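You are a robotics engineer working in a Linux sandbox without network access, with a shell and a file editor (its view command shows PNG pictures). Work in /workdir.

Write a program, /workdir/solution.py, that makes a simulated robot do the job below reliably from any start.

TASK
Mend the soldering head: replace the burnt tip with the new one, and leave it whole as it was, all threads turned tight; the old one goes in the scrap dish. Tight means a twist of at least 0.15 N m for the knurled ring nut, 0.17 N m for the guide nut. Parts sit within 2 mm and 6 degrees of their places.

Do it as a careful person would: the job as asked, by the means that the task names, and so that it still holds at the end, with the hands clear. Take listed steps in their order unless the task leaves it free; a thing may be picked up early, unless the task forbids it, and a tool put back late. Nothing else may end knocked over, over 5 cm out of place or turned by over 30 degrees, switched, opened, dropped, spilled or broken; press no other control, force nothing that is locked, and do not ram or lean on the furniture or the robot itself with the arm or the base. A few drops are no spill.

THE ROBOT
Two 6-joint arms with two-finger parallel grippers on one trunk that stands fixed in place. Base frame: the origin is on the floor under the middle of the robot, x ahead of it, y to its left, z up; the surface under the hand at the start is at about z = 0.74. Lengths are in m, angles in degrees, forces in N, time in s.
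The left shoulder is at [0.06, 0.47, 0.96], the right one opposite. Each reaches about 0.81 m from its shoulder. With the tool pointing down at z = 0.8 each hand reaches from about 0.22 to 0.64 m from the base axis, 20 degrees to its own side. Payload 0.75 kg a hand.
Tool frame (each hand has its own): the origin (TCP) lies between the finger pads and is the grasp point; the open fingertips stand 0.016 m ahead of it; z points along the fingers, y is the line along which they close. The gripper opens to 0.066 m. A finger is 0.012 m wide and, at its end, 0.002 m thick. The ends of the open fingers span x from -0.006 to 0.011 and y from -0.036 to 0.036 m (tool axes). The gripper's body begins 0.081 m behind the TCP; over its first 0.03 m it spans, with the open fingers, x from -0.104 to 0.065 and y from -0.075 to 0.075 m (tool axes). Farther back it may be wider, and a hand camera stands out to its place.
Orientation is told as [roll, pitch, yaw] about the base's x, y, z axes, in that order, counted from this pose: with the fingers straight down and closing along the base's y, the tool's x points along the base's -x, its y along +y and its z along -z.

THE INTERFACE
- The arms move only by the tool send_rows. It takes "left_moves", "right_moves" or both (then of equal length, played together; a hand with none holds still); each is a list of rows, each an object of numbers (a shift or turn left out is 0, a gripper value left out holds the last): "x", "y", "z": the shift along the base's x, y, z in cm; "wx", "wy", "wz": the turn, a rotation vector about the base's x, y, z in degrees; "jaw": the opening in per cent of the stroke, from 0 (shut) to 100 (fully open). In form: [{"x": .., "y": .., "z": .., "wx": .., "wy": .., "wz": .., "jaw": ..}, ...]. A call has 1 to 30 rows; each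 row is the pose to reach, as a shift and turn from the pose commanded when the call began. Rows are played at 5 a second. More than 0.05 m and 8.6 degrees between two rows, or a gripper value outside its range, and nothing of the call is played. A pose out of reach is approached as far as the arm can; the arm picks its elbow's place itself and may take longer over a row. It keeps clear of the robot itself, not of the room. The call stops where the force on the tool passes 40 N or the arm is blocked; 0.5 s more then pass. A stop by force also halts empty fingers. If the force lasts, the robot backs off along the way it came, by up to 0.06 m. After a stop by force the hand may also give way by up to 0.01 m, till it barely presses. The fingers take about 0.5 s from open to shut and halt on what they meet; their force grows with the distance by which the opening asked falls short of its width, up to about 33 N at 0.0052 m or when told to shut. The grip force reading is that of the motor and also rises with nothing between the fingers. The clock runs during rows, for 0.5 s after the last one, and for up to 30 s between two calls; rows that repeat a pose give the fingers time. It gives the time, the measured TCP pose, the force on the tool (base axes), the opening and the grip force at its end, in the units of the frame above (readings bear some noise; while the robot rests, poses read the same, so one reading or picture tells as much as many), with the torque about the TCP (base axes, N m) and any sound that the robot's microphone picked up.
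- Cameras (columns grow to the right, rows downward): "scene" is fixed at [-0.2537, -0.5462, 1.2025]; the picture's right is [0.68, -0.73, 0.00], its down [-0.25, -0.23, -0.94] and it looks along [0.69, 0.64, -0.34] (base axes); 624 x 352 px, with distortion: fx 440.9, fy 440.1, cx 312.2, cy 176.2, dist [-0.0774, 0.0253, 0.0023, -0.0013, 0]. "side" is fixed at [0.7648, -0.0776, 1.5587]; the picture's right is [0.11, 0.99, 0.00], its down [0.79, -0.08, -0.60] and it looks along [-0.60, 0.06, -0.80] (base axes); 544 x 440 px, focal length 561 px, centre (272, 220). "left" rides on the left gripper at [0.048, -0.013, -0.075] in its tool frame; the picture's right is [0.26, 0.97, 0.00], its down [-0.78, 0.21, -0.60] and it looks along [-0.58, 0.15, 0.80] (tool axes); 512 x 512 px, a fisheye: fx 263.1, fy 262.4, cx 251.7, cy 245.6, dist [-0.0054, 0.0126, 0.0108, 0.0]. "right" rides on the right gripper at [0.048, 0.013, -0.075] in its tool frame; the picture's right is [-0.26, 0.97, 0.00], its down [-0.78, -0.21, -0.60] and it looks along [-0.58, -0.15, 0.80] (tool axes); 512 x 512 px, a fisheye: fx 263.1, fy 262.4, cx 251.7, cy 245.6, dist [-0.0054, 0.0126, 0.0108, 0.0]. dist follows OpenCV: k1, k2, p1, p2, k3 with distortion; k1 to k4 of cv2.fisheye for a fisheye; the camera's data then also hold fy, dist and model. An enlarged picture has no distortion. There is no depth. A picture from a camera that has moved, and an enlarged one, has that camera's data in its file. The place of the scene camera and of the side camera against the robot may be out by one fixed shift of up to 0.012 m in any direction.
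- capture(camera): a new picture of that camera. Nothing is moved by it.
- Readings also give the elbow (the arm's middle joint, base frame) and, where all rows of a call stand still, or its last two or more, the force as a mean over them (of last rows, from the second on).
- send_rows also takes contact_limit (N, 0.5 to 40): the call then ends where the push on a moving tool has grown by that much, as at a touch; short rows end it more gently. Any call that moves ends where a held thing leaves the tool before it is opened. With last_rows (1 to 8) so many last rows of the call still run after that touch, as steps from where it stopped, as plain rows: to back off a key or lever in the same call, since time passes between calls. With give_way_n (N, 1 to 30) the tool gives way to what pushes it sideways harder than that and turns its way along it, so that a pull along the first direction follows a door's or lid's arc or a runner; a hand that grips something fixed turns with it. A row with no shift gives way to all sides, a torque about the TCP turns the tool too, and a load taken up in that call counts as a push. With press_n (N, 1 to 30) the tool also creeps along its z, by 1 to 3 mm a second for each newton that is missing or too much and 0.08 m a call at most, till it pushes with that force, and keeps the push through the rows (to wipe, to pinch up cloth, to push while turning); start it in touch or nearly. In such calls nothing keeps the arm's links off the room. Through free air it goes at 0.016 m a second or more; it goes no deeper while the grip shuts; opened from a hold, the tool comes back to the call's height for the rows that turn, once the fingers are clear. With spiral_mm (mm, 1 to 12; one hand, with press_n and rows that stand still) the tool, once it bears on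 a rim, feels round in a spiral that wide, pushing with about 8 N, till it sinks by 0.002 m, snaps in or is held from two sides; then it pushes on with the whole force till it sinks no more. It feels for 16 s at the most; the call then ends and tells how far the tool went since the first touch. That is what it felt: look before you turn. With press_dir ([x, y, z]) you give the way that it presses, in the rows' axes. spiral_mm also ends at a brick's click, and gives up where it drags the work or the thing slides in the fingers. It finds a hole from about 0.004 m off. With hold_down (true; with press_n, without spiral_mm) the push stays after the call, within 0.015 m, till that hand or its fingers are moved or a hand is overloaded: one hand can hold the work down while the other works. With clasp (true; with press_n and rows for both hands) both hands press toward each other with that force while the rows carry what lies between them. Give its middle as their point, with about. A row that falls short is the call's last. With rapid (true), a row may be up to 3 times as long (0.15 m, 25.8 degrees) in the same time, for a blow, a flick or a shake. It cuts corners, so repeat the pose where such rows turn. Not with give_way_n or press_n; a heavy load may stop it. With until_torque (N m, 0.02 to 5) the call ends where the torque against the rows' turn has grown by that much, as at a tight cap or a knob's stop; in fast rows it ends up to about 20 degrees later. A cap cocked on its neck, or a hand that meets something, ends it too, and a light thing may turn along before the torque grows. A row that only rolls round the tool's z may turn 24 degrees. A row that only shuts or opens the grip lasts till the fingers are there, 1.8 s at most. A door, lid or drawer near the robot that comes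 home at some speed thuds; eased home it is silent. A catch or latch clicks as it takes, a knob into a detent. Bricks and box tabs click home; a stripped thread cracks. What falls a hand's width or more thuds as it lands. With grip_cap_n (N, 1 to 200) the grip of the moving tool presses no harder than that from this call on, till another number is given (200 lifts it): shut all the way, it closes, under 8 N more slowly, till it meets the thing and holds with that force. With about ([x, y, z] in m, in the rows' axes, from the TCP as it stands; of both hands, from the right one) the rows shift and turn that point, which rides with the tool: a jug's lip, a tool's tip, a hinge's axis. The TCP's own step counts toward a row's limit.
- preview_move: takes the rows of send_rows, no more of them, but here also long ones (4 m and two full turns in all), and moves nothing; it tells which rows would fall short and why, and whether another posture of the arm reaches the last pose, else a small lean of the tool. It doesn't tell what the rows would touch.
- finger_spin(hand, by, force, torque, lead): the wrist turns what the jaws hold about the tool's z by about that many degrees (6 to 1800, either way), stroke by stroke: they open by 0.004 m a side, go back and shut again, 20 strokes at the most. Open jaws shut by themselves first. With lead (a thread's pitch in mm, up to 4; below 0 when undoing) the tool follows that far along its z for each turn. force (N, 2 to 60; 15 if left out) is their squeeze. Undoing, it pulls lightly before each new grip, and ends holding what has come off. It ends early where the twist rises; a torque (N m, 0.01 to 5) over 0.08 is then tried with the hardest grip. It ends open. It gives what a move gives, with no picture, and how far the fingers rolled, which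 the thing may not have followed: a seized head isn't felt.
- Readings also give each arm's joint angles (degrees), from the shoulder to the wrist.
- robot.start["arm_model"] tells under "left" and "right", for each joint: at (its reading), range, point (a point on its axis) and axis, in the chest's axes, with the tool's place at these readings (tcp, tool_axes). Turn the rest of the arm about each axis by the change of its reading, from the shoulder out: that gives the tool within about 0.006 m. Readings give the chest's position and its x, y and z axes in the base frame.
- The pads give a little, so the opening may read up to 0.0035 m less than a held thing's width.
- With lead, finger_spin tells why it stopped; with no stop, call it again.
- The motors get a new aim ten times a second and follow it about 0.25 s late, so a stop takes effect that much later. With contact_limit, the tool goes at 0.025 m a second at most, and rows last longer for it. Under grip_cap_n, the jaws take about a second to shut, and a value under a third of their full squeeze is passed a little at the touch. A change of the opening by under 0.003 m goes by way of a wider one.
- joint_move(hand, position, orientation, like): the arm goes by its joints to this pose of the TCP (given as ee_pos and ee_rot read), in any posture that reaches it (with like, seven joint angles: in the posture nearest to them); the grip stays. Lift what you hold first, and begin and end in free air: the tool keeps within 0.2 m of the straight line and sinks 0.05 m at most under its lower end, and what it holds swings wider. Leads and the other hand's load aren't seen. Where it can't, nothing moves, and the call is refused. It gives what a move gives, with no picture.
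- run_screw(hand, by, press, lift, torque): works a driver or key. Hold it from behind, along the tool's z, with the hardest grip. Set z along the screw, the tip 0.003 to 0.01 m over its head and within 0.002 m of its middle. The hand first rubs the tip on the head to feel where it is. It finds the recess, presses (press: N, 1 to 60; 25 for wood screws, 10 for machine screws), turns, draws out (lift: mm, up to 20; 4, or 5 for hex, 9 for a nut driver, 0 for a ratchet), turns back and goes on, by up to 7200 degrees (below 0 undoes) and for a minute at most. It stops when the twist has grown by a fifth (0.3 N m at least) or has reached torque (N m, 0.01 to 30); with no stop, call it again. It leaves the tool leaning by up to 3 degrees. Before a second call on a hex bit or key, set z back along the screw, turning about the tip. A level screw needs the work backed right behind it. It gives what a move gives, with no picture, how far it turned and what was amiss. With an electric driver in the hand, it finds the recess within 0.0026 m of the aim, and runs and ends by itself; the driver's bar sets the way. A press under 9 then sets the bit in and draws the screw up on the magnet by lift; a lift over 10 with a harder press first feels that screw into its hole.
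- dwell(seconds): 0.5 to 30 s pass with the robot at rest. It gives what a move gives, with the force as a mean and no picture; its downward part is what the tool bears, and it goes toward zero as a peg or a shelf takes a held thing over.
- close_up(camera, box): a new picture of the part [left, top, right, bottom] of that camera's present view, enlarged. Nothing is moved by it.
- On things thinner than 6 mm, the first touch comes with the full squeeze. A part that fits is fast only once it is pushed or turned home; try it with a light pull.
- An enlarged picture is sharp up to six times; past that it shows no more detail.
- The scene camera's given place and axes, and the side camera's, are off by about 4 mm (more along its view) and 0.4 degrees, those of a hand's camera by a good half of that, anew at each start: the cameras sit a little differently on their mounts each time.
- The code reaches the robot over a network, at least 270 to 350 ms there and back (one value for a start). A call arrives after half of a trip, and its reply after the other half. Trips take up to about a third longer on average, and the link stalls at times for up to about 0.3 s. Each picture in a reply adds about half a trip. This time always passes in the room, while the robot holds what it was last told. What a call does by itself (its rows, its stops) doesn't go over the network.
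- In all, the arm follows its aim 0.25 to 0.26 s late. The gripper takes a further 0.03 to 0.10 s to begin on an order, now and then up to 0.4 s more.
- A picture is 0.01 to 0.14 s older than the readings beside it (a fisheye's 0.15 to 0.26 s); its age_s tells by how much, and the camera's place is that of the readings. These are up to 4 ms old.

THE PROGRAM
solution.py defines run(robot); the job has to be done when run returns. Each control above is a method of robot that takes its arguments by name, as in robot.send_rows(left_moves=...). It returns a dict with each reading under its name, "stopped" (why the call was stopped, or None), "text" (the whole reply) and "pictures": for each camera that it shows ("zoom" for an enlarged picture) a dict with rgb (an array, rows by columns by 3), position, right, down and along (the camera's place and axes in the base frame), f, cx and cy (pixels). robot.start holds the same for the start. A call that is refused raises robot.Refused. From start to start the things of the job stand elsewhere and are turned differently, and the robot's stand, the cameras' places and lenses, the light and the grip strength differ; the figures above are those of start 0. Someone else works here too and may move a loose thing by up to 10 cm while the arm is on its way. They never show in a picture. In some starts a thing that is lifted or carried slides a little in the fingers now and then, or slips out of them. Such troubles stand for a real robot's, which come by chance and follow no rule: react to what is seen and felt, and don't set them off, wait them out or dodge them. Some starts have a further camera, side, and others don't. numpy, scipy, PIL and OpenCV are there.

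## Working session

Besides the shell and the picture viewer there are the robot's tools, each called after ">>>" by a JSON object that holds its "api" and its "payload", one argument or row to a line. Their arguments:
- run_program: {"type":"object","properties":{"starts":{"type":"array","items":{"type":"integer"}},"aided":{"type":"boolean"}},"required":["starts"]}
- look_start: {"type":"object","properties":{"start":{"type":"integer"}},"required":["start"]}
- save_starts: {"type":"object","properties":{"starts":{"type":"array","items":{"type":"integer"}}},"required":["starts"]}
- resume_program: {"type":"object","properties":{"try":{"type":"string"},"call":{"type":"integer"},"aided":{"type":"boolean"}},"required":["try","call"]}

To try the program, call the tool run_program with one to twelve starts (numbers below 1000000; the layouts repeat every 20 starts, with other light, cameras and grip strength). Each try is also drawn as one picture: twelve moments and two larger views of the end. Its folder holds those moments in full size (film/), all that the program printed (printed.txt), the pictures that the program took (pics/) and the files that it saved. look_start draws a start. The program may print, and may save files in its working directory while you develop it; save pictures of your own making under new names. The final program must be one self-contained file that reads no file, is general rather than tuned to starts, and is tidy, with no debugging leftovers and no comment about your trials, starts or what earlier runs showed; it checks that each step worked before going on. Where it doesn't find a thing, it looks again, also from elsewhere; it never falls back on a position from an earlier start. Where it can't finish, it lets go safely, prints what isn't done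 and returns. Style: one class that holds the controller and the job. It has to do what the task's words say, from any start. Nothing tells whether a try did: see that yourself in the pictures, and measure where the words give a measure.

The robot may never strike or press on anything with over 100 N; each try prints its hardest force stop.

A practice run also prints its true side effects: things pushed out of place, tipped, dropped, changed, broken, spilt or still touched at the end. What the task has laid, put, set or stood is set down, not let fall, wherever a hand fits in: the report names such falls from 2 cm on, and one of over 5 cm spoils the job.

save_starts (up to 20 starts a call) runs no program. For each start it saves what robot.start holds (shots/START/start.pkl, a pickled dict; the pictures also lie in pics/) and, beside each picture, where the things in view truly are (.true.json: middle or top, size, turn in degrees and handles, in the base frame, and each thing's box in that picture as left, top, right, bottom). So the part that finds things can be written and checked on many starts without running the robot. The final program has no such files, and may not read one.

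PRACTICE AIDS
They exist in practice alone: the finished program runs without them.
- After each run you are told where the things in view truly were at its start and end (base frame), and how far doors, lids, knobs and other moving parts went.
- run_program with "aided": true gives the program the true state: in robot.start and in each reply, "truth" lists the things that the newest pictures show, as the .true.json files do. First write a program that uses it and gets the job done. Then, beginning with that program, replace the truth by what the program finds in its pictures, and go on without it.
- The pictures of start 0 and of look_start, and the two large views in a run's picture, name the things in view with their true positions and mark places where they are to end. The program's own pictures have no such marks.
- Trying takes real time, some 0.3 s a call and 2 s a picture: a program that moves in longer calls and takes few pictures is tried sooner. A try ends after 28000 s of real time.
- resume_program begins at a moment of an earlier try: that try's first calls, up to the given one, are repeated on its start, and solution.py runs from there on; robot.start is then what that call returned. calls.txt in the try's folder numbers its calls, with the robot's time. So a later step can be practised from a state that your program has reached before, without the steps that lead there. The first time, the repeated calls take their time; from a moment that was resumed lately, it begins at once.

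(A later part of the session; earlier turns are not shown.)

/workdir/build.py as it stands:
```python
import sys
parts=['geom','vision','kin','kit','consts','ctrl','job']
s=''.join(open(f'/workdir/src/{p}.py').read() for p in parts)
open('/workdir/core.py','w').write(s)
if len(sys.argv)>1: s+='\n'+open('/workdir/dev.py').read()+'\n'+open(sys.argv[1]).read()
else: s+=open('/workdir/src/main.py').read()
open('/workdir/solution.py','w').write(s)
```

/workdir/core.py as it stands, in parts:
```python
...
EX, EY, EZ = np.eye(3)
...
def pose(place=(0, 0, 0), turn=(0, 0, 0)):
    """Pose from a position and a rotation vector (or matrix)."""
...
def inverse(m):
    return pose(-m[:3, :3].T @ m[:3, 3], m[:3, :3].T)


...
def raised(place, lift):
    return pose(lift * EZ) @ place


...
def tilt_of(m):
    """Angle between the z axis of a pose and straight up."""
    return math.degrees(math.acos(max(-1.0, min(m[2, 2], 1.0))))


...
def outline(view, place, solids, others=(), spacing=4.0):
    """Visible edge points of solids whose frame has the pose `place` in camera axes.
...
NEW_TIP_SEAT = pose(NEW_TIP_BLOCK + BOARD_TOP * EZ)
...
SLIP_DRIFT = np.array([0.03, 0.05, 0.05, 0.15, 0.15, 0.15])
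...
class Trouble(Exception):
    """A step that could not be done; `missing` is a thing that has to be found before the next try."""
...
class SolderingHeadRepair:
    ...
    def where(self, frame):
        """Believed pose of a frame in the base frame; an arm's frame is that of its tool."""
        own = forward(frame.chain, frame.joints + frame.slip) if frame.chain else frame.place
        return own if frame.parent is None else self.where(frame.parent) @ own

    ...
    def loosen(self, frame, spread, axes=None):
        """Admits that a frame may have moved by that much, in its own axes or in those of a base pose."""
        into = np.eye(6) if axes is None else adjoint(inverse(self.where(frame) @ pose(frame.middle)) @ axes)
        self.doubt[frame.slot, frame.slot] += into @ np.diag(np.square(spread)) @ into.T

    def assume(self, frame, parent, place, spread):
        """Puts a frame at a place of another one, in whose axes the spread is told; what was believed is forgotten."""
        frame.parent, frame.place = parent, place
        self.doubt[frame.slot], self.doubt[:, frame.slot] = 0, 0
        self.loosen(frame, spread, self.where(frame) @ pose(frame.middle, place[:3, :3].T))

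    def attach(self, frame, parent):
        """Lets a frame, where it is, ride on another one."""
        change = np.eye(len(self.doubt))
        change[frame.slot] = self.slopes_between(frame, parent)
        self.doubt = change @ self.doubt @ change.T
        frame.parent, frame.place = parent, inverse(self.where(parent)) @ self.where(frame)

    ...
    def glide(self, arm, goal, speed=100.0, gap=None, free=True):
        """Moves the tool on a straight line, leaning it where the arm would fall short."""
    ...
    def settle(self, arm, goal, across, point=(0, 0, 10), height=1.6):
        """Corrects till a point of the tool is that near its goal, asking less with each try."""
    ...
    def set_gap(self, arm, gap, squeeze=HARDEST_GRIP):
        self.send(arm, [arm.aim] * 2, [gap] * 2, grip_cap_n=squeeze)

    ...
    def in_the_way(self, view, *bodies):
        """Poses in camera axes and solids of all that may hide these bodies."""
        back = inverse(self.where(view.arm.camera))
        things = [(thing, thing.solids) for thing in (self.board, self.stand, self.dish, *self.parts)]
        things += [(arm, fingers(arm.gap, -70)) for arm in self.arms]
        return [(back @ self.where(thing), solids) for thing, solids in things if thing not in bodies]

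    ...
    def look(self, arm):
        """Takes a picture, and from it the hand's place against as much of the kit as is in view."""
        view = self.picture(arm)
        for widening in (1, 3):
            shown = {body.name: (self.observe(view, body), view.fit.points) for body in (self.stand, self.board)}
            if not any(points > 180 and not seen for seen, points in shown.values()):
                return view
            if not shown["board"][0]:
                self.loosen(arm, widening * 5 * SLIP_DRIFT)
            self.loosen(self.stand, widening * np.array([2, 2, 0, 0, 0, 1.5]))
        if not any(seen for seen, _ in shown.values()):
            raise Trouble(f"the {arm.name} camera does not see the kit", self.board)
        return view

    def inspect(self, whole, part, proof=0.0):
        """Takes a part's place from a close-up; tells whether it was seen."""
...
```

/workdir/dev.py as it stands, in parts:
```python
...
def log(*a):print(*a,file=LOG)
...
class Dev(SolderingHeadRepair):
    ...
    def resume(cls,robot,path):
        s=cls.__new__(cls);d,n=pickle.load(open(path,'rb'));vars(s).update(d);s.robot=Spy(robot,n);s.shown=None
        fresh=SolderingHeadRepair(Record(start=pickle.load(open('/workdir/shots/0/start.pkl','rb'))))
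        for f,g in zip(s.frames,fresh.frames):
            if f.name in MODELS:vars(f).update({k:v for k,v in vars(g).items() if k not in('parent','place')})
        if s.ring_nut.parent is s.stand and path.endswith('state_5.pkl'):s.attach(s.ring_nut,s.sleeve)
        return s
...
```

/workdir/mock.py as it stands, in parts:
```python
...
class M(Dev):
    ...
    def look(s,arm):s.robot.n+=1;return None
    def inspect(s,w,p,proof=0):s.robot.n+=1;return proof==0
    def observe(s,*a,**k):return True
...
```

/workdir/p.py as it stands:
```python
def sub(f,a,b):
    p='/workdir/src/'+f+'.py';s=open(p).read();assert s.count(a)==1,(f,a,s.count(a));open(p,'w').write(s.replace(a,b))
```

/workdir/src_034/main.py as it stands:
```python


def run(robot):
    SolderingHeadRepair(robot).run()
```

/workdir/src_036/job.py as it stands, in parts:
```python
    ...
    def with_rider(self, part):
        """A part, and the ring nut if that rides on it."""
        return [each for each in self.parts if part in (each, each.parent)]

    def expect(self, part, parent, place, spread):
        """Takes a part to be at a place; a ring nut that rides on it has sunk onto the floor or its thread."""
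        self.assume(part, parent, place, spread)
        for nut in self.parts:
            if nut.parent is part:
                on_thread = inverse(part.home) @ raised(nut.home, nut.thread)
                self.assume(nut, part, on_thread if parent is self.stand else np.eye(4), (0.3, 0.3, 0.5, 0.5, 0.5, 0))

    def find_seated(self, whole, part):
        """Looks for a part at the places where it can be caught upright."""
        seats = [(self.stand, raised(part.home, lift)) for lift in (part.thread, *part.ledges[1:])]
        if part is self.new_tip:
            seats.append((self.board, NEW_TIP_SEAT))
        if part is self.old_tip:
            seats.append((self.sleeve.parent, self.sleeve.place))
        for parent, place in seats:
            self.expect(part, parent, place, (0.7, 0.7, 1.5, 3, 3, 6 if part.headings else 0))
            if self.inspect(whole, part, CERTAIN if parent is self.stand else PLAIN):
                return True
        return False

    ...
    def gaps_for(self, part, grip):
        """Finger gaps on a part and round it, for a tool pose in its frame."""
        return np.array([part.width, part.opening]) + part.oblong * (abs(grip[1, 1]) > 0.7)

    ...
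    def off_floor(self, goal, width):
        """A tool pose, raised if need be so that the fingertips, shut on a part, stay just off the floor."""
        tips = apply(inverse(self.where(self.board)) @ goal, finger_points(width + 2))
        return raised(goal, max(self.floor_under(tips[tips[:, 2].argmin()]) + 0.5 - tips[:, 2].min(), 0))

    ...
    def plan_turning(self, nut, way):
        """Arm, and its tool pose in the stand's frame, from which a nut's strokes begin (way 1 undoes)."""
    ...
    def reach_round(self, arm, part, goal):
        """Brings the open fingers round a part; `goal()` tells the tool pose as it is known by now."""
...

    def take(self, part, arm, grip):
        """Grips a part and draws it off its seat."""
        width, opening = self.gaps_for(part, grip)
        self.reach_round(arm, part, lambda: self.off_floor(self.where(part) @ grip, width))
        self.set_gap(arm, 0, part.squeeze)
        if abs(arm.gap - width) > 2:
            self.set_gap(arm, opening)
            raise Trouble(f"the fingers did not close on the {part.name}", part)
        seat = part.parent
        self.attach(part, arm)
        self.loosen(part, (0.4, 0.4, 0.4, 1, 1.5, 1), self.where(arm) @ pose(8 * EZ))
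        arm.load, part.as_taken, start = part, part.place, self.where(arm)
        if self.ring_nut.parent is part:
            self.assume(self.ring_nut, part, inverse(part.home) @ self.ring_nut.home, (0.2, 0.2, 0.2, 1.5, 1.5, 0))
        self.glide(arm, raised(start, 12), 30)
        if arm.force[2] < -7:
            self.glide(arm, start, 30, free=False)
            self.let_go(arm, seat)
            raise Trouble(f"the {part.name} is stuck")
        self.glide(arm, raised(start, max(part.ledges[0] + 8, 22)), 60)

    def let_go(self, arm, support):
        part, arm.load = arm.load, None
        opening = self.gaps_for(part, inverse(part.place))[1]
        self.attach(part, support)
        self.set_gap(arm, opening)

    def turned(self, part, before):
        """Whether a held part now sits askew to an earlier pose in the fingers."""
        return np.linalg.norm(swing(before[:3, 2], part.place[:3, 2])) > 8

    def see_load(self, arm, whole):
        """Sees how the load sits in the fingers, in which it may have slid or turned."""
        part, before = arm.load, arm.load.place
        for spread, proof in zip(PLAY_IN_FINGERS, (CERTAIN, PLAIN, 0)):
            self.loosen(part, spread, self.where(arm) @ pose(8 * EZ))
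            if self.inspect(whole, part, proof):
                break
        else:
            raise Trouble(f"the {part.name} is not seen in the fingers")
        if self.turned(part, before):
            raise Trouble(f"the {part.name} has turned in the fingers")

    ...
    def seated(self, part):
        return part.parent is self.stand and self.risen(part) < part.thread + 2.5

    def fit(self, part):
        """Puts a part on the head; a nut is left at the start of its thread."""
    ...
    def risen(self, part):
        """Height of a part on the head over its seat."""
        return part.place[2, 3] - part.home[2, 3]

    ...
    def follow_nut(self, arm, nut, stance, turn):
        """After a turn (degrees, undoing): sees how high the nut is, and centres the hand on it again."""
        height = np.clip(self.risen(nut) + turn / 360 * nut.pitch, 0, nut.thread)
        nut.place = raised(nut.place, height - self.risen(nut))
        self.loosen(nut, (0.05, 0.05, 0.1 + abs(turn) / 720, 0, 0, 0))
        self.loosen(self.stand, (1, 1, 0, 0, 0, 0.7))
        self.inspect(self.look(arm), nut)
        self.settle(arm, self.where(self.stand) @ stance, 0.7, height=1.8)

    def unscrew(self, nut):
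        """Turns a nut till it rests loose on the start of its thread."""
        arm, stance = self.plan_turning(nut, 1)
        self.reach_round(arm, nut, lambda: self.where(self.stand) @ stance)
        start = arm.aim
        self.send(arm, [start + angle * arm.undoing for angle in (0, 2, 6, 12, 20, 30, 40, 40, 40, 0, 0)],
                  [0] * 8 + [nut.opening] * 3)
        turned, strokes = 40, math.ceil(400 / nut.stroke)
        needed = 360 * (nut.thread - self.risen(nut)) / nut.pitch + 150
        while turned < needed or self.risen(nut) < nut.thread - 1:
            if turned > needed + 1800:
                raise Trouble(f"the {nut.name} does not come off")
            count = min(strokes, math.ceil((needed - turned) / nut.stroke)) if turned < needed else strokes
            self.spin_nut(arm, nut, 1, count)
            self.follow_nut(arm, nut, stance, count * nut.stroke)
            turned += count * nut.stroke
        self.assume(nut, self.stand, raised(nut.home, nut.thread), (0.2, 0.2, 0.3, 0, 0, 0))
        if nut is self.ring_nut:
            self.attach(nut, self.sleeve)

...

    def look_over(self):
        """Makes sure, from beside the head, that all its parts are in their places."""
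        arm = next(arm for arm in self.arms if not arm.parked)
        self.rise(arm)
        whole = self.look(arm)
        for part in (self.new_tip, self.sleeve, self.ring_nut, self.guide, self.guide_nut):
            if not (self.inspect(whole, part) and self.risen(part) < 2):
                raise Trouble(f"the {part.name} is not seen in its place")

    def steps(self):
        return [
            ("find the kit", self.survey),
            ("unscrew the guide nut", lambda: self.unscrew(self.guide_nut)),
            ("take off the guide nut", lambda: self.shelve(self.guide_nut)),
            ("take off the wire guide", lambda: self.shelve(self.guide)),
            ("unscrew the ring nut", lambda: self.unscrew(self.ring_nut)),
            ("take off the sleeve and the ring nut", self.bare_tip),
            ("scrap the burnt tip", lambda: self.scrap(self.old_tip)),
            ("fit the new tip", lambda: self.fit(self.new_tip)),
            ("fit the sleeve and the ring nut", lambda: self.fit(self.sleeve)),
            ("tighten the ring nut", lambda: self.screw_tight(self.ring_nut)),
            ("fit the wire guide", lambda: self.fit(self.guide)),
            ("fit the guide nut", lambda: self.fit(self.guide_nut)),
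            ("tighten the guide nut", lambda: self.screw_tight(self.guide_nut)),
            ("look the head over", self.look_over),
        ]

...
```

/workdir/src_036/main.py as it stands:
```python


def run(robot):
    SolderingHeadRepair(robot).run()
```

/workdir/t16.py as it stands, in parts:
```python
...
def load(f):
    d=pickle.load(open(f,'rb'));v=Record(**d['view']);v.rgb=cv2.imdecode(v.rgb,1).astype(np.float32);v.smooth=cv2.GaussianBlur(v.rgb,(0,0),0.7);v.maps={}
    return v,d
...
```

```bash
cd /workdir; cat > patch.py <<'E'
from p import sub
# look remembers what it showed
sub('ctrl','''        for widening in (1, 3):
            shown = {body.name: (self.observe(view, body), view.fit.points) for body in (self.stand, self.board)}
            if not any(points > 180 and not seen for seen, points in shown.values()):
                return view
            if not shown["board"][0]:
                self.loosen(arm, widening * 5 * SLIP_DRIFT)
            self.loosen(self.stand, widening * np.array([2, 2, 0, 0, 0, 1.5]))
        if not any(seen for seen, _ in shown.values()):
            raise Trouble(f"the {arm.name} camera does not see the kit", self.board)
        return view
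''','''        for widening in (1, 3):
            shown = {body.name: (self.observe(view, body), view.fit.points) for body in (self.stand, self.board)}
            view.amiss = [name for name, (seen, points) in shown.items() if points > 180 and not seen]
            if not view.amiss:
                return view
            if not shown["board"][0]:
                self.loosen(arm, widening * 5 * SLIP_DRIFT)
            self.loosen(self.stand, widening * np.array([2, 2, 0, 0, 0, 1.5]))
        if not any(seen for seen, _ in shown.values()):
            raise Trouble(f"the {arm.name} camera does not see the kit", self.board)
        return view
''')
sub('job','''        """Sees how the load sits in the fingers, in which it may have slid or turned."""
        part, before = arm.load, arm.load.place
''','''        """Sees how the load has slid or turned in the fingers, unless it shows no more than its end."""
        part, before = arm.load, arm.load.place
        place = inverse(arm.camera.place) @ part.place
        if len(outline(whole, place, part.solids, self.in_the_way(whole, part)).points) < 26:
            return
''')
sub('job','''        """Looks for a part at the places where it can be caught upright."""
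        seats = [(self.stand, raised(part.home, lift)) for lift in (part.thread, *part.ledges[1:])]
        if part is self.new_tip:
            seats.append((self.board, NEW_TIP_SEAT))
        if part is self.old_tip:
            seats.append((self.sleeve.parent, self.sleeve.place))
        for parent, place in seats:
            self.expect(part, parent, place, (0.7, 0.7, 1.5, 3, 3, 6 if part.headings else 0))
''','''        """Looks for a part at the places where it can be caught: upright or, on the stud's end, askew."""
        lifts = dict.fromkeys((part.thread, part.thread / 2, 0, *part.ledges[1:]))
        seats = [(self.stand, raised(part.home, lift), 3) for lift in lifts]
        if part is self.guide_nut:
            seats.append((self.stand, raised(part.home, part.thread + 1), 16))
        if part is self.new_tip:
            seats.append((self.board, NEW_TIP_SEAT, 3))
        if part is self.old_tip:
            seats.append((self.sleeve.parent, self.sleeve.place, 3))
        for parent, place, tilt in seats:
            across = 0.4 + tilt / 10
            self.expect(part, parent, place, (across, across, 1.5, tilt, tilt, 6 if part.headings else 0))
''')
sub('job','''        if arm.force[2] < -7:
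            self.glide(arm, start, 30, free=False)
            self.let_go(arm, seat)
            raise Trouble(f"the {part.name} is stuck")
        self.glide(arm, raised(start, max(part.ledges[0] + 8, 22)), 60)
''','''        stuck = arm.force[2] < -7
        if seat is self.stand and not stuck:
            self.glide(arm, raised(start, 22), 60)
            stuck = "stand" in self.look(arm).amiss
        if stuck:
            self.glide(arm, start, 30, free=False)
            self.let_go(arm, seat)
            self.loosen(self.stand, (1, 1, 0, 0, 0, 1))
            for nut in self.with_rider(part):
                if nut.thread and seat is self.stand:
                    self.unscrew(nut)
            raise Trouble(f"the {part.name} was stuck")
        self.glide(arm, raised(start, max(part.ledges[0] + 8, 22)), 60)
''')
sub('job','''        return part.parent is self.stand and self.risen(part) < part.thread + 2.5
''','''        return part.parent is self.stand and self.risen(part) < part.thread + 2.5 and tilt_of(part.place) < 9
''')
sub('job','''        self.inspect(self.look(arm), nut)
        self.settle(arm, self.where(self.stand) @ stance, 0.7, height=1.8)
''','''        if not self.inspect(self.look(arm), nut) and height > nut.thread - 1.5:
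            raise Trouble(f"the {nut.name} is not on its thread", nut)
        self.settle(arm, self.where(self.stand) @ stance, 0.7, height=1.8)
''')
sub('job','''        """Turns a nut till it rests loose on the start of its thread."""
        arm, stance = self.plan_turning(nut, 1)
''','''        """Turns a nut till it rests loose on the start of its thread, at the last with a look after each stroke."""
        if nut.parent is self.sleeve:
            self.attach(nut, self.stand)
        if not self.seated(nut):
            return
        arm, stance = self.plan_turning(nut, 1)
''')
sub('job','''            count = min(strokes, math.ceil((needed - turned) / nut.stroke)) if turned < needed else strokes
''','''            count = min(max(int((needed - 170 - turned) / nut.stroke), 1), strokes)
''')
s=open('/workdir/src/job.py').read()
a=s.index('    def look_over(self):');b=s.index('    def steps(self):')
s=s[:a]+s[b:]
s=s.replace('''            ("look the head over", self.look_over),\n''','')
open('/workdir/src/job.py','w').write(s)
E
python patch.py; cat mock.py | head -80
```

```text
import sys,pickle,json,time,os
os.system('python build.py full.py')
os.makedirs('/tmp/mock',exist_ok=True);src=open('solution.py').read();os.chdir('/tmp/mock')
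exec(src)
def truth(k):
    t={}
    for c in ('left','right','scene'):
        for x in json.load(open(f'/workdir/shots/{k}/pics/000_{c}.true.json'))['things']:
            if 'centre' in x:t[x['name']]=x
    return t
class Mock:
    class Refused(Exception):pass
    def __init__(s,k):
        s.start=pickle.load(open(f'/workdir/shots/{k}/start.pkl','rb'));s.t=0;s.q={};s.ch={};s.gap={};s.M={};s.m={};s.turn=0;s.worst=(99,None)
        for n in('left','right'):
            s.ch[n]=chain_of(s.start['arm_model'][n],np.array(s.start['chest position'])*1000);s.q[n]=s.ch[n].at.copy();s.gap[n]=66;s.M[n]=0;s.m[n]=s.ch[n].at.copy()
    def reply(s,stop=None):
        r=dict(t=s.t,text='',stopped=stop)
        for n in s.q:
            q=s.m[n]=np.clip(s.m[n],s.q[n]-LAGS[1],s.q[n]-LAGS[0]);p=forward(s.ch[n],q);j=np.zeros(7);j[s.ch[n].moving]=q
            r.update({n+'_ee_pos':p[:3,3]/1000,n+'_ee_rot':Rotation.from_matrix(p[:3,:3]@pointing(0)).as_euler('xyz',degrees=True),n+'_joint angles':j,n+'_finger_gap':s.gap[n]/1000,n+'_contact_force':np.zeros(3),n+'_wrist_torque':-s.M[n]*p[:3,2]})
        return r
    def send_rows(s,left_moves=None,right_moves=None,**o):
        n='left' if left_moves else 'right';rows=left_moves or right_moves;assert 1<=len(rows)<=30
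        p=forward(s.ch[n],s.q[n]);last=p;J=s.job;arm=J.arms[n=='right']
        for r in rows:
            g=about(p[:3,3],[r['wx'],r['wy'],r['wz']],[r['x']*10,r['y']*10,r['z']*10])@p
            d=difference(last,g);pure=np.linalg.norm(d[:3])<0.5
            assert np.linalg.norm(d[:3])<=50 and np.linalg.norm(d[3:])<=(24 if pure else 8.6),d
            last=g;q,m=solve(s.ch[n],g,s.q[n]);s.t+=0.2
            if m>0.5:print('   short',s.job.robot.n,m)
            dq=q[5]-s.q[n][5];s.q[n]=q;s.m[n]=np.clip(s.m[n],q-LAGS[1],q-LAGS[0])
            if 'jaw' in r:
                w=J.where(arm)[:3,3];near=min([p_ for p_ in J.parts if p_ is not J.old_tip or J.now!='x'],key=lambda p_:np.linalg.norm(apply(J.where(p_),p_.hold)-apply(J.hand(arm,s.m[n]),(3,0,8))))
                s.gap[n]=max(r['jaw']*.66,(arm.load or near).width)
            if s.gap[n]<24.5 and 'tighten' in J.now:
                s.turn+=abs(dq);s.M[n]=max(0,(s.turn-2160)*0.01)
                if 'until_torque' in o and s.M[n]>0.1:s.turn=2170;return s.reply('twist')
            else:s.M[n]=0
            J.check(arm,s.m[n],s.gap[n])
        s.t+=0.8;return s.reply()
    def joint_move(s,hand,position,orientation,like):
        s.q[hand]=np.array(like)[s.ch[hand].moving];s.t+=2;return s.reply()
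    def dwell(s,seconds):return s.reply()
class M(Dev):
    pictures=False;now=''
    def mark(s,n):pass
    def attempt(s,name,step):
        s.now=name;s.robot.r.turn=0;s.least=(99,'');s.maxq=np.zeros(6);n=s.robot.n;s.plans=[];t=time.process_time();ok=super().attempt(name,step)
        if VERB or s.least[0]<0.3 or 'tip' in name:print(f'  {name:38s} calls {s.robot.n-n:3d} clear %.1f %s'%s.least,s.plans,np.round(s.maxq),'%.0fs'%(time.process_time()-t))
        return ok
    def take(s,part,arm,grip):
        s.plans.append((arm.name,round(lean_of(grip))));super().take(part,arm,grip)
    def plan_turning(s,*a):
        r=super().plan_turning(*a);s.plans.append((r[0].name,round(lean_of(r[1]))));return r
    def check(s,arm,q,gap):
        h=s.hand(arm,q);s.maxq=np.maximum(s.maxq,np.abs(q))
        pts=apply(h,np.r_[finger_points(gap),GRIPPER_BODY])
        for th in (s.board,s.stand,s.dish,*s.parts):
            if th is arm.load or (arm.load and th.parent is arm.load) or (th in s.parts and gap<th.width+3 and np.linalg.norm(apply(s.where(th),th.hold)-apply(h,(3,0,8)))<6):continue
            c=clearance(apply(inverse(s.where(th)),pts),th.solids).min()
            if c<s.least[0]:s.least=(c,th.name+f'@{s.robot.n}')
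        c=clearance(apply(inverse(s.where(s.board)),pts),SURROUNDINGS).min()
        if c<s.least[0]:s.least=(c,f'room@{s.robot.n}')
    def survey(s):
        t=s.T;s.board.place=pose(np.array(t['burnt tip']['centre'])*[1000,1000,0]);d=t['scrap dish']
        s.dish.place=inverse(s.board.place)@pose(np.array(d['centre'])*1000-[0,0,10],d['yaw']*EZ)
    def look(s,arm):s.robot.n+=1;return None
    def inspect(s,w,p,proof=0):s.robot.n+=1;return proof==0
    def observe(s,*a,**k):return True
    def look_at(s,arm,site):return s.look(arm)
VERB=len(sys.argv)>2
for k in eval(sys.argv[1]):
    r=Mock(k);s=M(r);r.job=s;s.T=truth(k);print('L',k,s.T['burnt tip']['centre'][:2],s.T['scrap dish']['centre'],s.T['scrap dish']['yaw']);s.run();print('  calls',s.robot.n,'t',round(r.t))
```

```bash
cd /workdir; cat > patch.py <<'E'
from p import sub
s=open('/workdir/src/job.py').read()
a=s.index('    def take(self, part, arm, grip):');b=s.index('    def let_go(self')
s=s[:a]+'''    def take(self, part, arm, grip):
        """Grips a part and draws it off its seat; should the stand come along, a nut is unscrewed further."""
        width, opening = self.gaps_for(part, grip)
        self.reach_round(arm, part, lambda: self.off_floor(self.where(part) @ grip, width))
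        self.set_gap(arm, 0, part.squeeze)
        if abs(arm.gap - width) > 2:
            self.set_gap(arm, opening)
            raise Trouble(f"the fingers did not close on the {part.name}", part)
        seat, place = part.parent, part.place
        self.attach(part, arm)
        self.loosen(part, (0.4, 0.4, 0.4, 1, 1.5, 1), self.where(arm) @ pose(8 * EZ))
        arm.load, part.as_taken, start = part, part.place, self.where(arm)
        if self.ring_nut.parent is part:
            self.assume(self.ring_nut, part, inverse(part.home) @ self.ring_nut.home, (0.2, 0.2, 0.2, 1.5, 1.5, 0))
        self.glide(arm, raised(start, 22), 35)
        if arm.force[2] < -7 or (seat is self.stand and "stand" in self.look(arm).amiss):
            self.glide(arm, start, 30, free=False)
            self.let_go(arm, seat)
            self.expect(part, seat, place, (0.5, 0.5, 0.5, 1, 1, 0))
            for nut in self.with_rider(part):
                if nut.thread and seat is self.stand:
                    self.unscrew(nut)
            raise Trouble(f"the {part.name} was stuck")
        self.glide(arm, raised(start, max(part.ledges[0] + 8, 26)), 60)

'''+s[b:]
open('/workdir/src/job.py','w').write(s)
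E
python patch.py
sed -i 's/def look(s,arm):s.robot.n+=1;return None/def look(s,arm):s.robot.n+=1;return Record(amiss=[])/' mock.py
OMP_NUM_THREADS=1 python -u mock.py "[0,11]" v
cat > exp14.py <<'E'
def run(robot):
    s=Dev.resume(robot,'/workdir/runs/036_start111/state_2.pkl');s.first=2;s.stop_at=3;s.run()
E
python build.py exp14.py
```

```text
L 0 [0.35, 0.04] [0.375, -0.234, 0.758] 52.0
  find the kit                           calls   0 clear 99.0  [] [0. 0. 0. 0. 0. 0.] 0s
  unscrew the guide nut                  calls  39 clear 0.6 guide nut@37 [('right', 0)] [57. 40. 77.  0. 92. 68.] 2s
  take off the guide nut                 calls  23 clear 3.3 guide nut@60 [('left', 3)] [ 60.  50. 119.   1.  92.  10.] 1s
  take off the wire guide                calls  22 clear 1.5 board@81 [('left', 0)] [ 59.  48. 119.   1.  96.  48.] 1s
  unscrew the ring nut                   calls  33 clear 3.7 ring nut@115 [('left', 0)] [ 56.  40. 111.   0.  84.  94.] 1s
  take off the sleeve and the ring nut   calls  25 clear 0.8 burnt tip@128 [('left', 0)] [ 56.  40. 124.   0.  91.  94.] 1s
  scrap the burnt tip                    calls  23 clear 1.6 stand@151 [('right', 35)] [ 60.  42. 123.  10. 102.  24.] 1s
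  fit the new tip                        calls  22 clear 1.6 stand@183 [('right', 6)] [60. 51. 93. 10. 98. 24.] 1s
  fit the sleeve and the ring nut        calls  24 clear 0.9 new tip@207 [('left', 0)] [ 60.  50. 124.   0.  90.  10.] 1s
  tighten the ring nut                   calls  45 clear 3.7 ring nut@221 [('left', 0)] [56. 40. 71.  0. 84. 94.] 1s
  fit the wire guide                     calls  23 clear 1.7 stand@275 [('left', 0)] [ 59.  48. 112.   0.  96.  86.] 1s
  fit the guide nut                      calls  21 clear 3.3 guide nut@286 [('left', 3)] [ 60.  50. 119.   1.  94.  31.] 1s
  tighten the guide nut                  calls  54 clear 0.7 guide nut@313 [('right', 0)] [60. 50. 90.  1. 91. 69.] 2s
  take the hand away                     calls   0 clear 99.0  [] [0. 0. 0. 0. 0. 0.] 0s
  take the hand away                     calls   2 clear 3.4 guide nut@355 [] [57. 39. 65.  0. 86. 68.] 0s
The head is whole again with its new tip.
  calls 356 t 661
L 11 [0.45, 0.09] [0.405, -0.095, 0.758] -90.0
  find the kit                           calls   0 clear 99.0  [] [0. 0. 0. 0. 0. 0.] 0s
  unscrew the guide nut                  calls  39 clear 0.5 guide nut@37 [('left', 4)] [51. 56. 76.  0. 96. 76.] 2s
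  take off the guide nut                 calls  22 clear 2.2 board@58 [('left', 10)] [ 49.  56. 116.   2.  87.  76.] 1s
  take off the wire guide                calls  22 clear 2.1 board@80 [('left', 3)] [ 47.  52. 116.   4.  92.  66.] 1s
  unscrew the ring nut                   calls  33 clear 3.7 ring nut@114 [('left', 0)] [ 44.  46.  98.   3.  89. 104.] 1s
  take off the sleeve and the ring nut   calls  25 clear 0.9 burnt tip@125 [('left', 0)] [ 44.  46. 112.   0.  97.  76.] 1s
  scrap the burnt tip                    calls  22 clear 1.7 stand@149 [('left', 25)] [ 62.  54. 111.  26.  86.  95.] 1s
  fit the new tip                        calls  23 clear 1.7 stand@182 [('right', 35)] [62. 52. 91. 18. 90. 29.] 1s
  fit the sleeve and the ring nut        calls  24 clear 0.9 new tip@206 [('left', 0)] [ 54.  50. 112.   4.  97.  10.] 1s
  tighten the ring nut                   calls  45 clear 3.6 ring nut@233 [('left', 0)] [ 44.  46.  60.   0.  90. 104.] 2s
  fit the wire guide                     calls  24 clear 1.7 stand@275 [('left', 3)] [ 47.  52.  99.   4.  91. 104.] 1s
  fit the guide nut                      calls  21 clear 3.3 guide nut@298 [('left', 10)] [ 48.  51. 116.   2.  91.  43.] 1s
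  tighten the guide nut                  calls  56 clear 0.6 guide nut@312 [('left', 4)] [49. 56. 44.  2. 88. 76.] 2s
  take the hand away                     calls   2 clear 3.3 guide nut@357 [] [49. 56. 37.  0. 87.  6.] 0s
  take the hand away                     calls   0 clear 99.0  [] [0. 0. 0. 0. 0. 0.] 0s
The head is whole again with its new tip.
  calls 358 t 665
```

>>> {"api": "resume_program", "payload": {
  "try": "036_start111",
  "call": 52,
  "aided": true
}}

```text
start 111: the program ran to its end; ended at 223 s after 43 calls; force stops 0; side effects: none; picture: runs/037_start111/film.png
truly, at the start (base frame, m): new tip middle [0.5, -0.09, 0.778], turned -90.0 degrees; tip sleeve middle [0.45, 0.09, 0.852], turned -90.0 degrees; wire guide middle [0.45, 0.048, 0.878], turned -90.0 degrees; knurled ring nut middle [0.45, 0.09, 0.833], turned -90.0 degrees; guide nut middle [0.45, 0.02, 0.865], turned -90.0 degrees; burnt tip middle [0.45, 0.09, 0.862], turned -90.0 degrees; scrap dish top [0.405, -0.095, 0.752], turned -90.0 degrees; service stand middle [0.45, 0.09, 0.809], turned -90.0 degrees; brown kit board middle [0.45, 0.07, 0.751], turned -90.0 degrees; scrap dish middle [0.405, -0.095, 0.758], turned -90.0 degrees; soldering head leaflet middle [0.704, 0.074, 0.873], turned -83.0 degrees
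truly, at the end (base frame, m): new tip middle [0.5, -0.09, 0.778], turned -90.0 degrees; tip sleeve middle [0.442, 0.083, 0.852], turned -91.0 degrees; wire guide middle [0.441, 0.041, 0.878], turned -89.0 degrees; knurled ring nut middle [0.442, 0.083, 0.833], turned -90.0 degrees; guide nut middle [0.391, 0.233, 0.758], turned 74.0 degrees; burnt tip middle [0.442, 0.083, 0.862], turned -91.0 degrees; scrap dish top [0.405, -0.095, 0.752], turned -90.0 degrees; service stand middle [0.442, 0.083, 0.809], turned -90.0 degrees; scrap dish middle [0.405, -0.095, 0.758], turned -90.0 degrees; brown kit board middle [0.45, 0.07, 0.751], turned -90.0 degrees
take off the guide nut: the guide nut is not where it was
Not done: take off the wire guide; unscrew the ring nut; take off the sleeve and the ring nut; scrap the burnt tip; fit the new tip; fit the sleeve and the ring nut; tighten the ring nut; fit the wire guide; fit the guide nut; tighten the guide nut
```

```bash
cd /workdir; cat > exp15.py <<'E'
class Short(Dev):
    stop_at=6
    def spin_nut(s,arm,nut,way,strokes):
        if not hasattr(nut,'skipped'):
            nut.skipped=True;strokes-=4 if nut is s.guide_nut else 2
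        super().spin_nut(arm,nut,way,strokes)
    def look(s,arm):
        v=super().look(arm)
        if v.amiss:log('AMISS',s.robot.n,v.amiss)
        return v
def run(robot):Short(robot).run()
E
python build.py exp15.py
```

```text
(no output)
```

>>> {"api": "run_program", "payload": {
  "starts": [120,131,127,124],
  "aided": true
}}

```text
start 120: the program ran to its end; ended at 526 s after 273 calls; force stops 0; side effects: none; picture: runs/038_start120/film.png
truly, at the start (base frame, m): new tip middle [0.4, -0.14, 0.778], turned -90.0 degrees; tip sleeve middle [0.35, 0.04, 0.852], turned -90.0 degrees; wire guide middle [0.35, -0.002, 0.878], turned -90.0 degrees; knurled ring nut middle [0.35, 0.04, 0.833], turned -90.0 degrees; guide nut middle [0.35, -0.03, 0.865], turned -90.0 degrees; burnt tip middle [0.35, 0.04, 0.862], turned -90.0 degrees; scrap dish top [0.375, -0.234, 0.752], turned 52.0 degrees; service stand middle [0.35, 0.04, 0.809], turned -90.0 degrees; scrap dish middle [0.375, -0.234, 0.758], turned 52.0 degrees; brown kit board middle [0.35, 0.02, 0.751], turned -90.0 degrees; soldering head leaflet middle [0.589, 0.003, 0.873], turned -92.0 degrees
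truly, at the end (base frame, m): new tip middle [0.4, -0.14, 0.778], turned -90.0 degrees; tip sleeve middle [0.293, 0.233, 0.769], turned -96.0 degrees; wire guide middle [0.351, 0.216, 0.781], turned -90.0 degrees; knurled ring nut middle [0.293, 0.233, 0.759], turned 139.0 degrees; guide nut middle [0.291, 0.183, 0.758], turned -12.0 degrees; burnt tip middle [0.349, 0.038, 0.862], turned -97.0 degrees; scrap dish top [0.375, -0.234, 0.752], turned 52.0 degrees; scrap dish middle [0.375, -0.234, 0.758], turned 52.0 degrees
take off the guide nut: the guide nut was stuck
take off the sleeve and the ring nut: the sleeve was stuck
Not done: scrap the burnt tip; fit the new tip; fit the sleeve and the ring nut; tighten the ring nut; fit the wire guide; fit the guide nut; tighten the guide nut

start 131: the program ran to its end; ended at 502 s after 252 calls; force stops 0; side effects: none; picture: runs/038_start131/film.png
truly, at the start (base frame, m): new tip middle [0.5, -0.09, 0.778], turned -90.0 degrees; tip sleeve middle [0.45, 0.09, 0.852], turned -90.0 degrees; wire guide middle [0.45, 0.048, 0.878], turned -90.0 degrees; knurled ring nut middle [0.45, 0.09, 0.833], turned -90.0 degrees; guide nut middle [0.45, 0.02, 0.865], turned -90.0 degrees; burnt tip middle [0.45, 0.09, 0.862], turned -90.0 degrees; scrap dish top [0.405, -0.095, 0.752], turned -90.0 degrees; scrap dish middle [0.405, -0.095, 0.758], turned -90.0 degrees; service stand middle [0.45, 0.09, 0.809], turned -90.0 degrees; brown kit board middle [0.45, 0.07, 0.751], turned -90.0 degrees; soldering head leaflet middle [0.704, 0.074, 0.873], turned -83.0 degrees
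truly, at the end (base frame, m): new tip middle [0.5, -0.09, 0.778], turned -90.0 degrees; tip sleeve middle [0.394, 0.283, 0.769], turned -66.0 degrees; wire guide middle [0.451, 0.267, 0.781], turned -90.0 degrees; knurled ring nut middle [0.394, 0.283, 0.759], turned 180.0 degrees; guide nut middle [0.392, 0.233, 0.758], turned -22.0 degrees; burnt tip middle [0.444, 0.086, 0.862], turned -87.0 degrees; scrap dish top [0.405, -0.095, 0.752], turned -90.0 degrees; service stand middle [0.444, 0.086, 0.809], turned -93.0 degrees; scrap dish middle [0.405, -0.095, 0.758], turned -90.0 degrees; brown kit board middle [0.45, 0.07, 0.751], turned -90.0 degrees
take off the guide nut: the guide nut was stuck
take off the guide nut: the guide nut was stuck
take off the sleeve and the ring nut: the sleeve was stuck
Not done: scrap the burnt tip; fit the new tip; fit the sleeve and the ring nut; tighten the ring nut; fit the wire guide; fit the guide nut; tighten the guide nut

start 127: the program ran to its end; ended at 591 s after 291 calls; force stops 0; side effects: none; picture: runs/038_start127/film.png
truly, at the start (base frame, m): new tip middle [0.45, 0.01, 0.778], turned -90.0 degrees; tip sleeve middle [0.4, 0.19, 0.852], turned -90.0 degrees; wire guide middle [0.4, 0.148, 0.878], turned -90.0 degrees; knurled ring nut middle [0.4, 0.19, 0.833], turned -90.0 degrees; guide nut middle [0.4, 0.12, 0.865], turned -90.0 degrees; burnt tip middle [0.4, 0.19, 0.862], turned -90.0 degrees; scrap dish top [0.434, -0.064, 0.752], turned 10.0 degrees; scrap dish middle [0.434, -0.064, 0.758], turned 10.0 degrees; service stand middle [0.4, 0.19, 0.809], turned -90.0 degrees; brown kit board middle [0.4, 0.17, 0.751], turned -90.0 degrees; soldering head leaflet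 middle [0.679, 0.164, 0.873], turned -103.0 degrees
truly, at the end (base frame, m): new tip middle [0.45, 0.01, 0.778], turned -90.0 degrees; tip sleeve middle [0.343, 0.384, 0.769], turned -79.0 degrees; wire guide middle [0.401, 0.367, 0.781], turned -90.0 degrees; knurled ring nut middle [0.343, 0.384, 0.759], turned 178.0 degrees; guide nut middle [0.342, 0.334, 0.758], turned -67.0 degrees; burnt tip middle [0.392, 0.185, 0.862], turned -97.0 degrees; scrap dish top [0.434, -0.064, 0.752], turned 10.0 degrees; service stand middle [0.392, 0.185, 0.809], turned -95.0 degrees; brown kit board middle [0.4, 0.17, 0.751], turned -90.0 degrees; soldering head leaflet middle [0.679, 0.164, 0.873], turned -103.0 degrees
take off the guide nut: the guide nut was stuck
take off the guide nut: the guide nut was stuck
take off the guide nut: the guide nut was stuck
take off the sleeve and the ring nut: the sleeve was stuck
Not done: scrap the burnt tip; fit the new tip; fit the sleeve and the ring nut; tighten the ring nut; fit the wire guide; fit the guide nut; tighten the guide nut

start 124: the program ran to its end; ended at 651 s after 338 calls; force stops 0; side effects: none; picture: runs/038_start124/film.png
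truly, at the start (base frame, m): new tip middle [0.45, -0.09, 0.778], turned -90.0 degrees; tip sleeve middle [0.4, 0.09, 0.852], turned -90.0 degrees; wire guide middle [0.4, 0.048, 0.878], turned -90.0 degrees; knurled ring nut middle [0.4, 0.09, 0.833], turned -90.0 degrees; guide nut middle [0.4, 0.02, 0.865], turned -90.0 degrees; burnt tip middle [0.4, 0.09, 0.862], turned -90.0 degrees; scrap dish top [0.456, -0.182, 0.752], turned 94.0 degrees; scrap dish middle [0.456, -0.182, 0.758], turned 94.0 degrees; service stand middle [0.4, 0.09, 0.809], turned -90.0 degrees; brown kit board middle [0.4, 0.07, 0.751], turned -90.0 degrees; soldering head leaflet middle [0.679, 0.054, 0.873], turned -97.0 degrees
truly, at the end (base frame, m): new tip middle [0.45, -0.09, 0.778], turned -90.0 degrees; tip sleeve middle [0.343, 0.282, 0.769], turned -67.0 degrees; wire guide middle [0.4, 0.267, 0.781], turned -90.0 degrees; knurled ring nut middle [0.343, 0.283, 0.759], turned 5.0 degrees; guide nut middle [0.342, 0.233, 0.758], turned -75.0 degrees; burnt tip middle [0.387, 0.065, 0.862], turned -90.0 degrees; scrap dish top [0.456, -0.182, 0.752], turned 94.0 degrees; scrap dish middle [0.456, -0.182, 0.758], turned 94.0 degrees
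take off the guide nut: the guide nut was stuck
take off the guide nut: the guide nut was stuck
take off the guide nut: the guide nut was stuck
take off the sleeve and the ring nut: the sleeve left the fingers
take off the sleeve and the ring nut: the sleeve was stuck
Not done: scrap the burnt tip; fit the new tip; fit the sleeve and the ring nut; tighten the ring nut; fit the wire guide; fit the guide nut; tighten the guide nut
```

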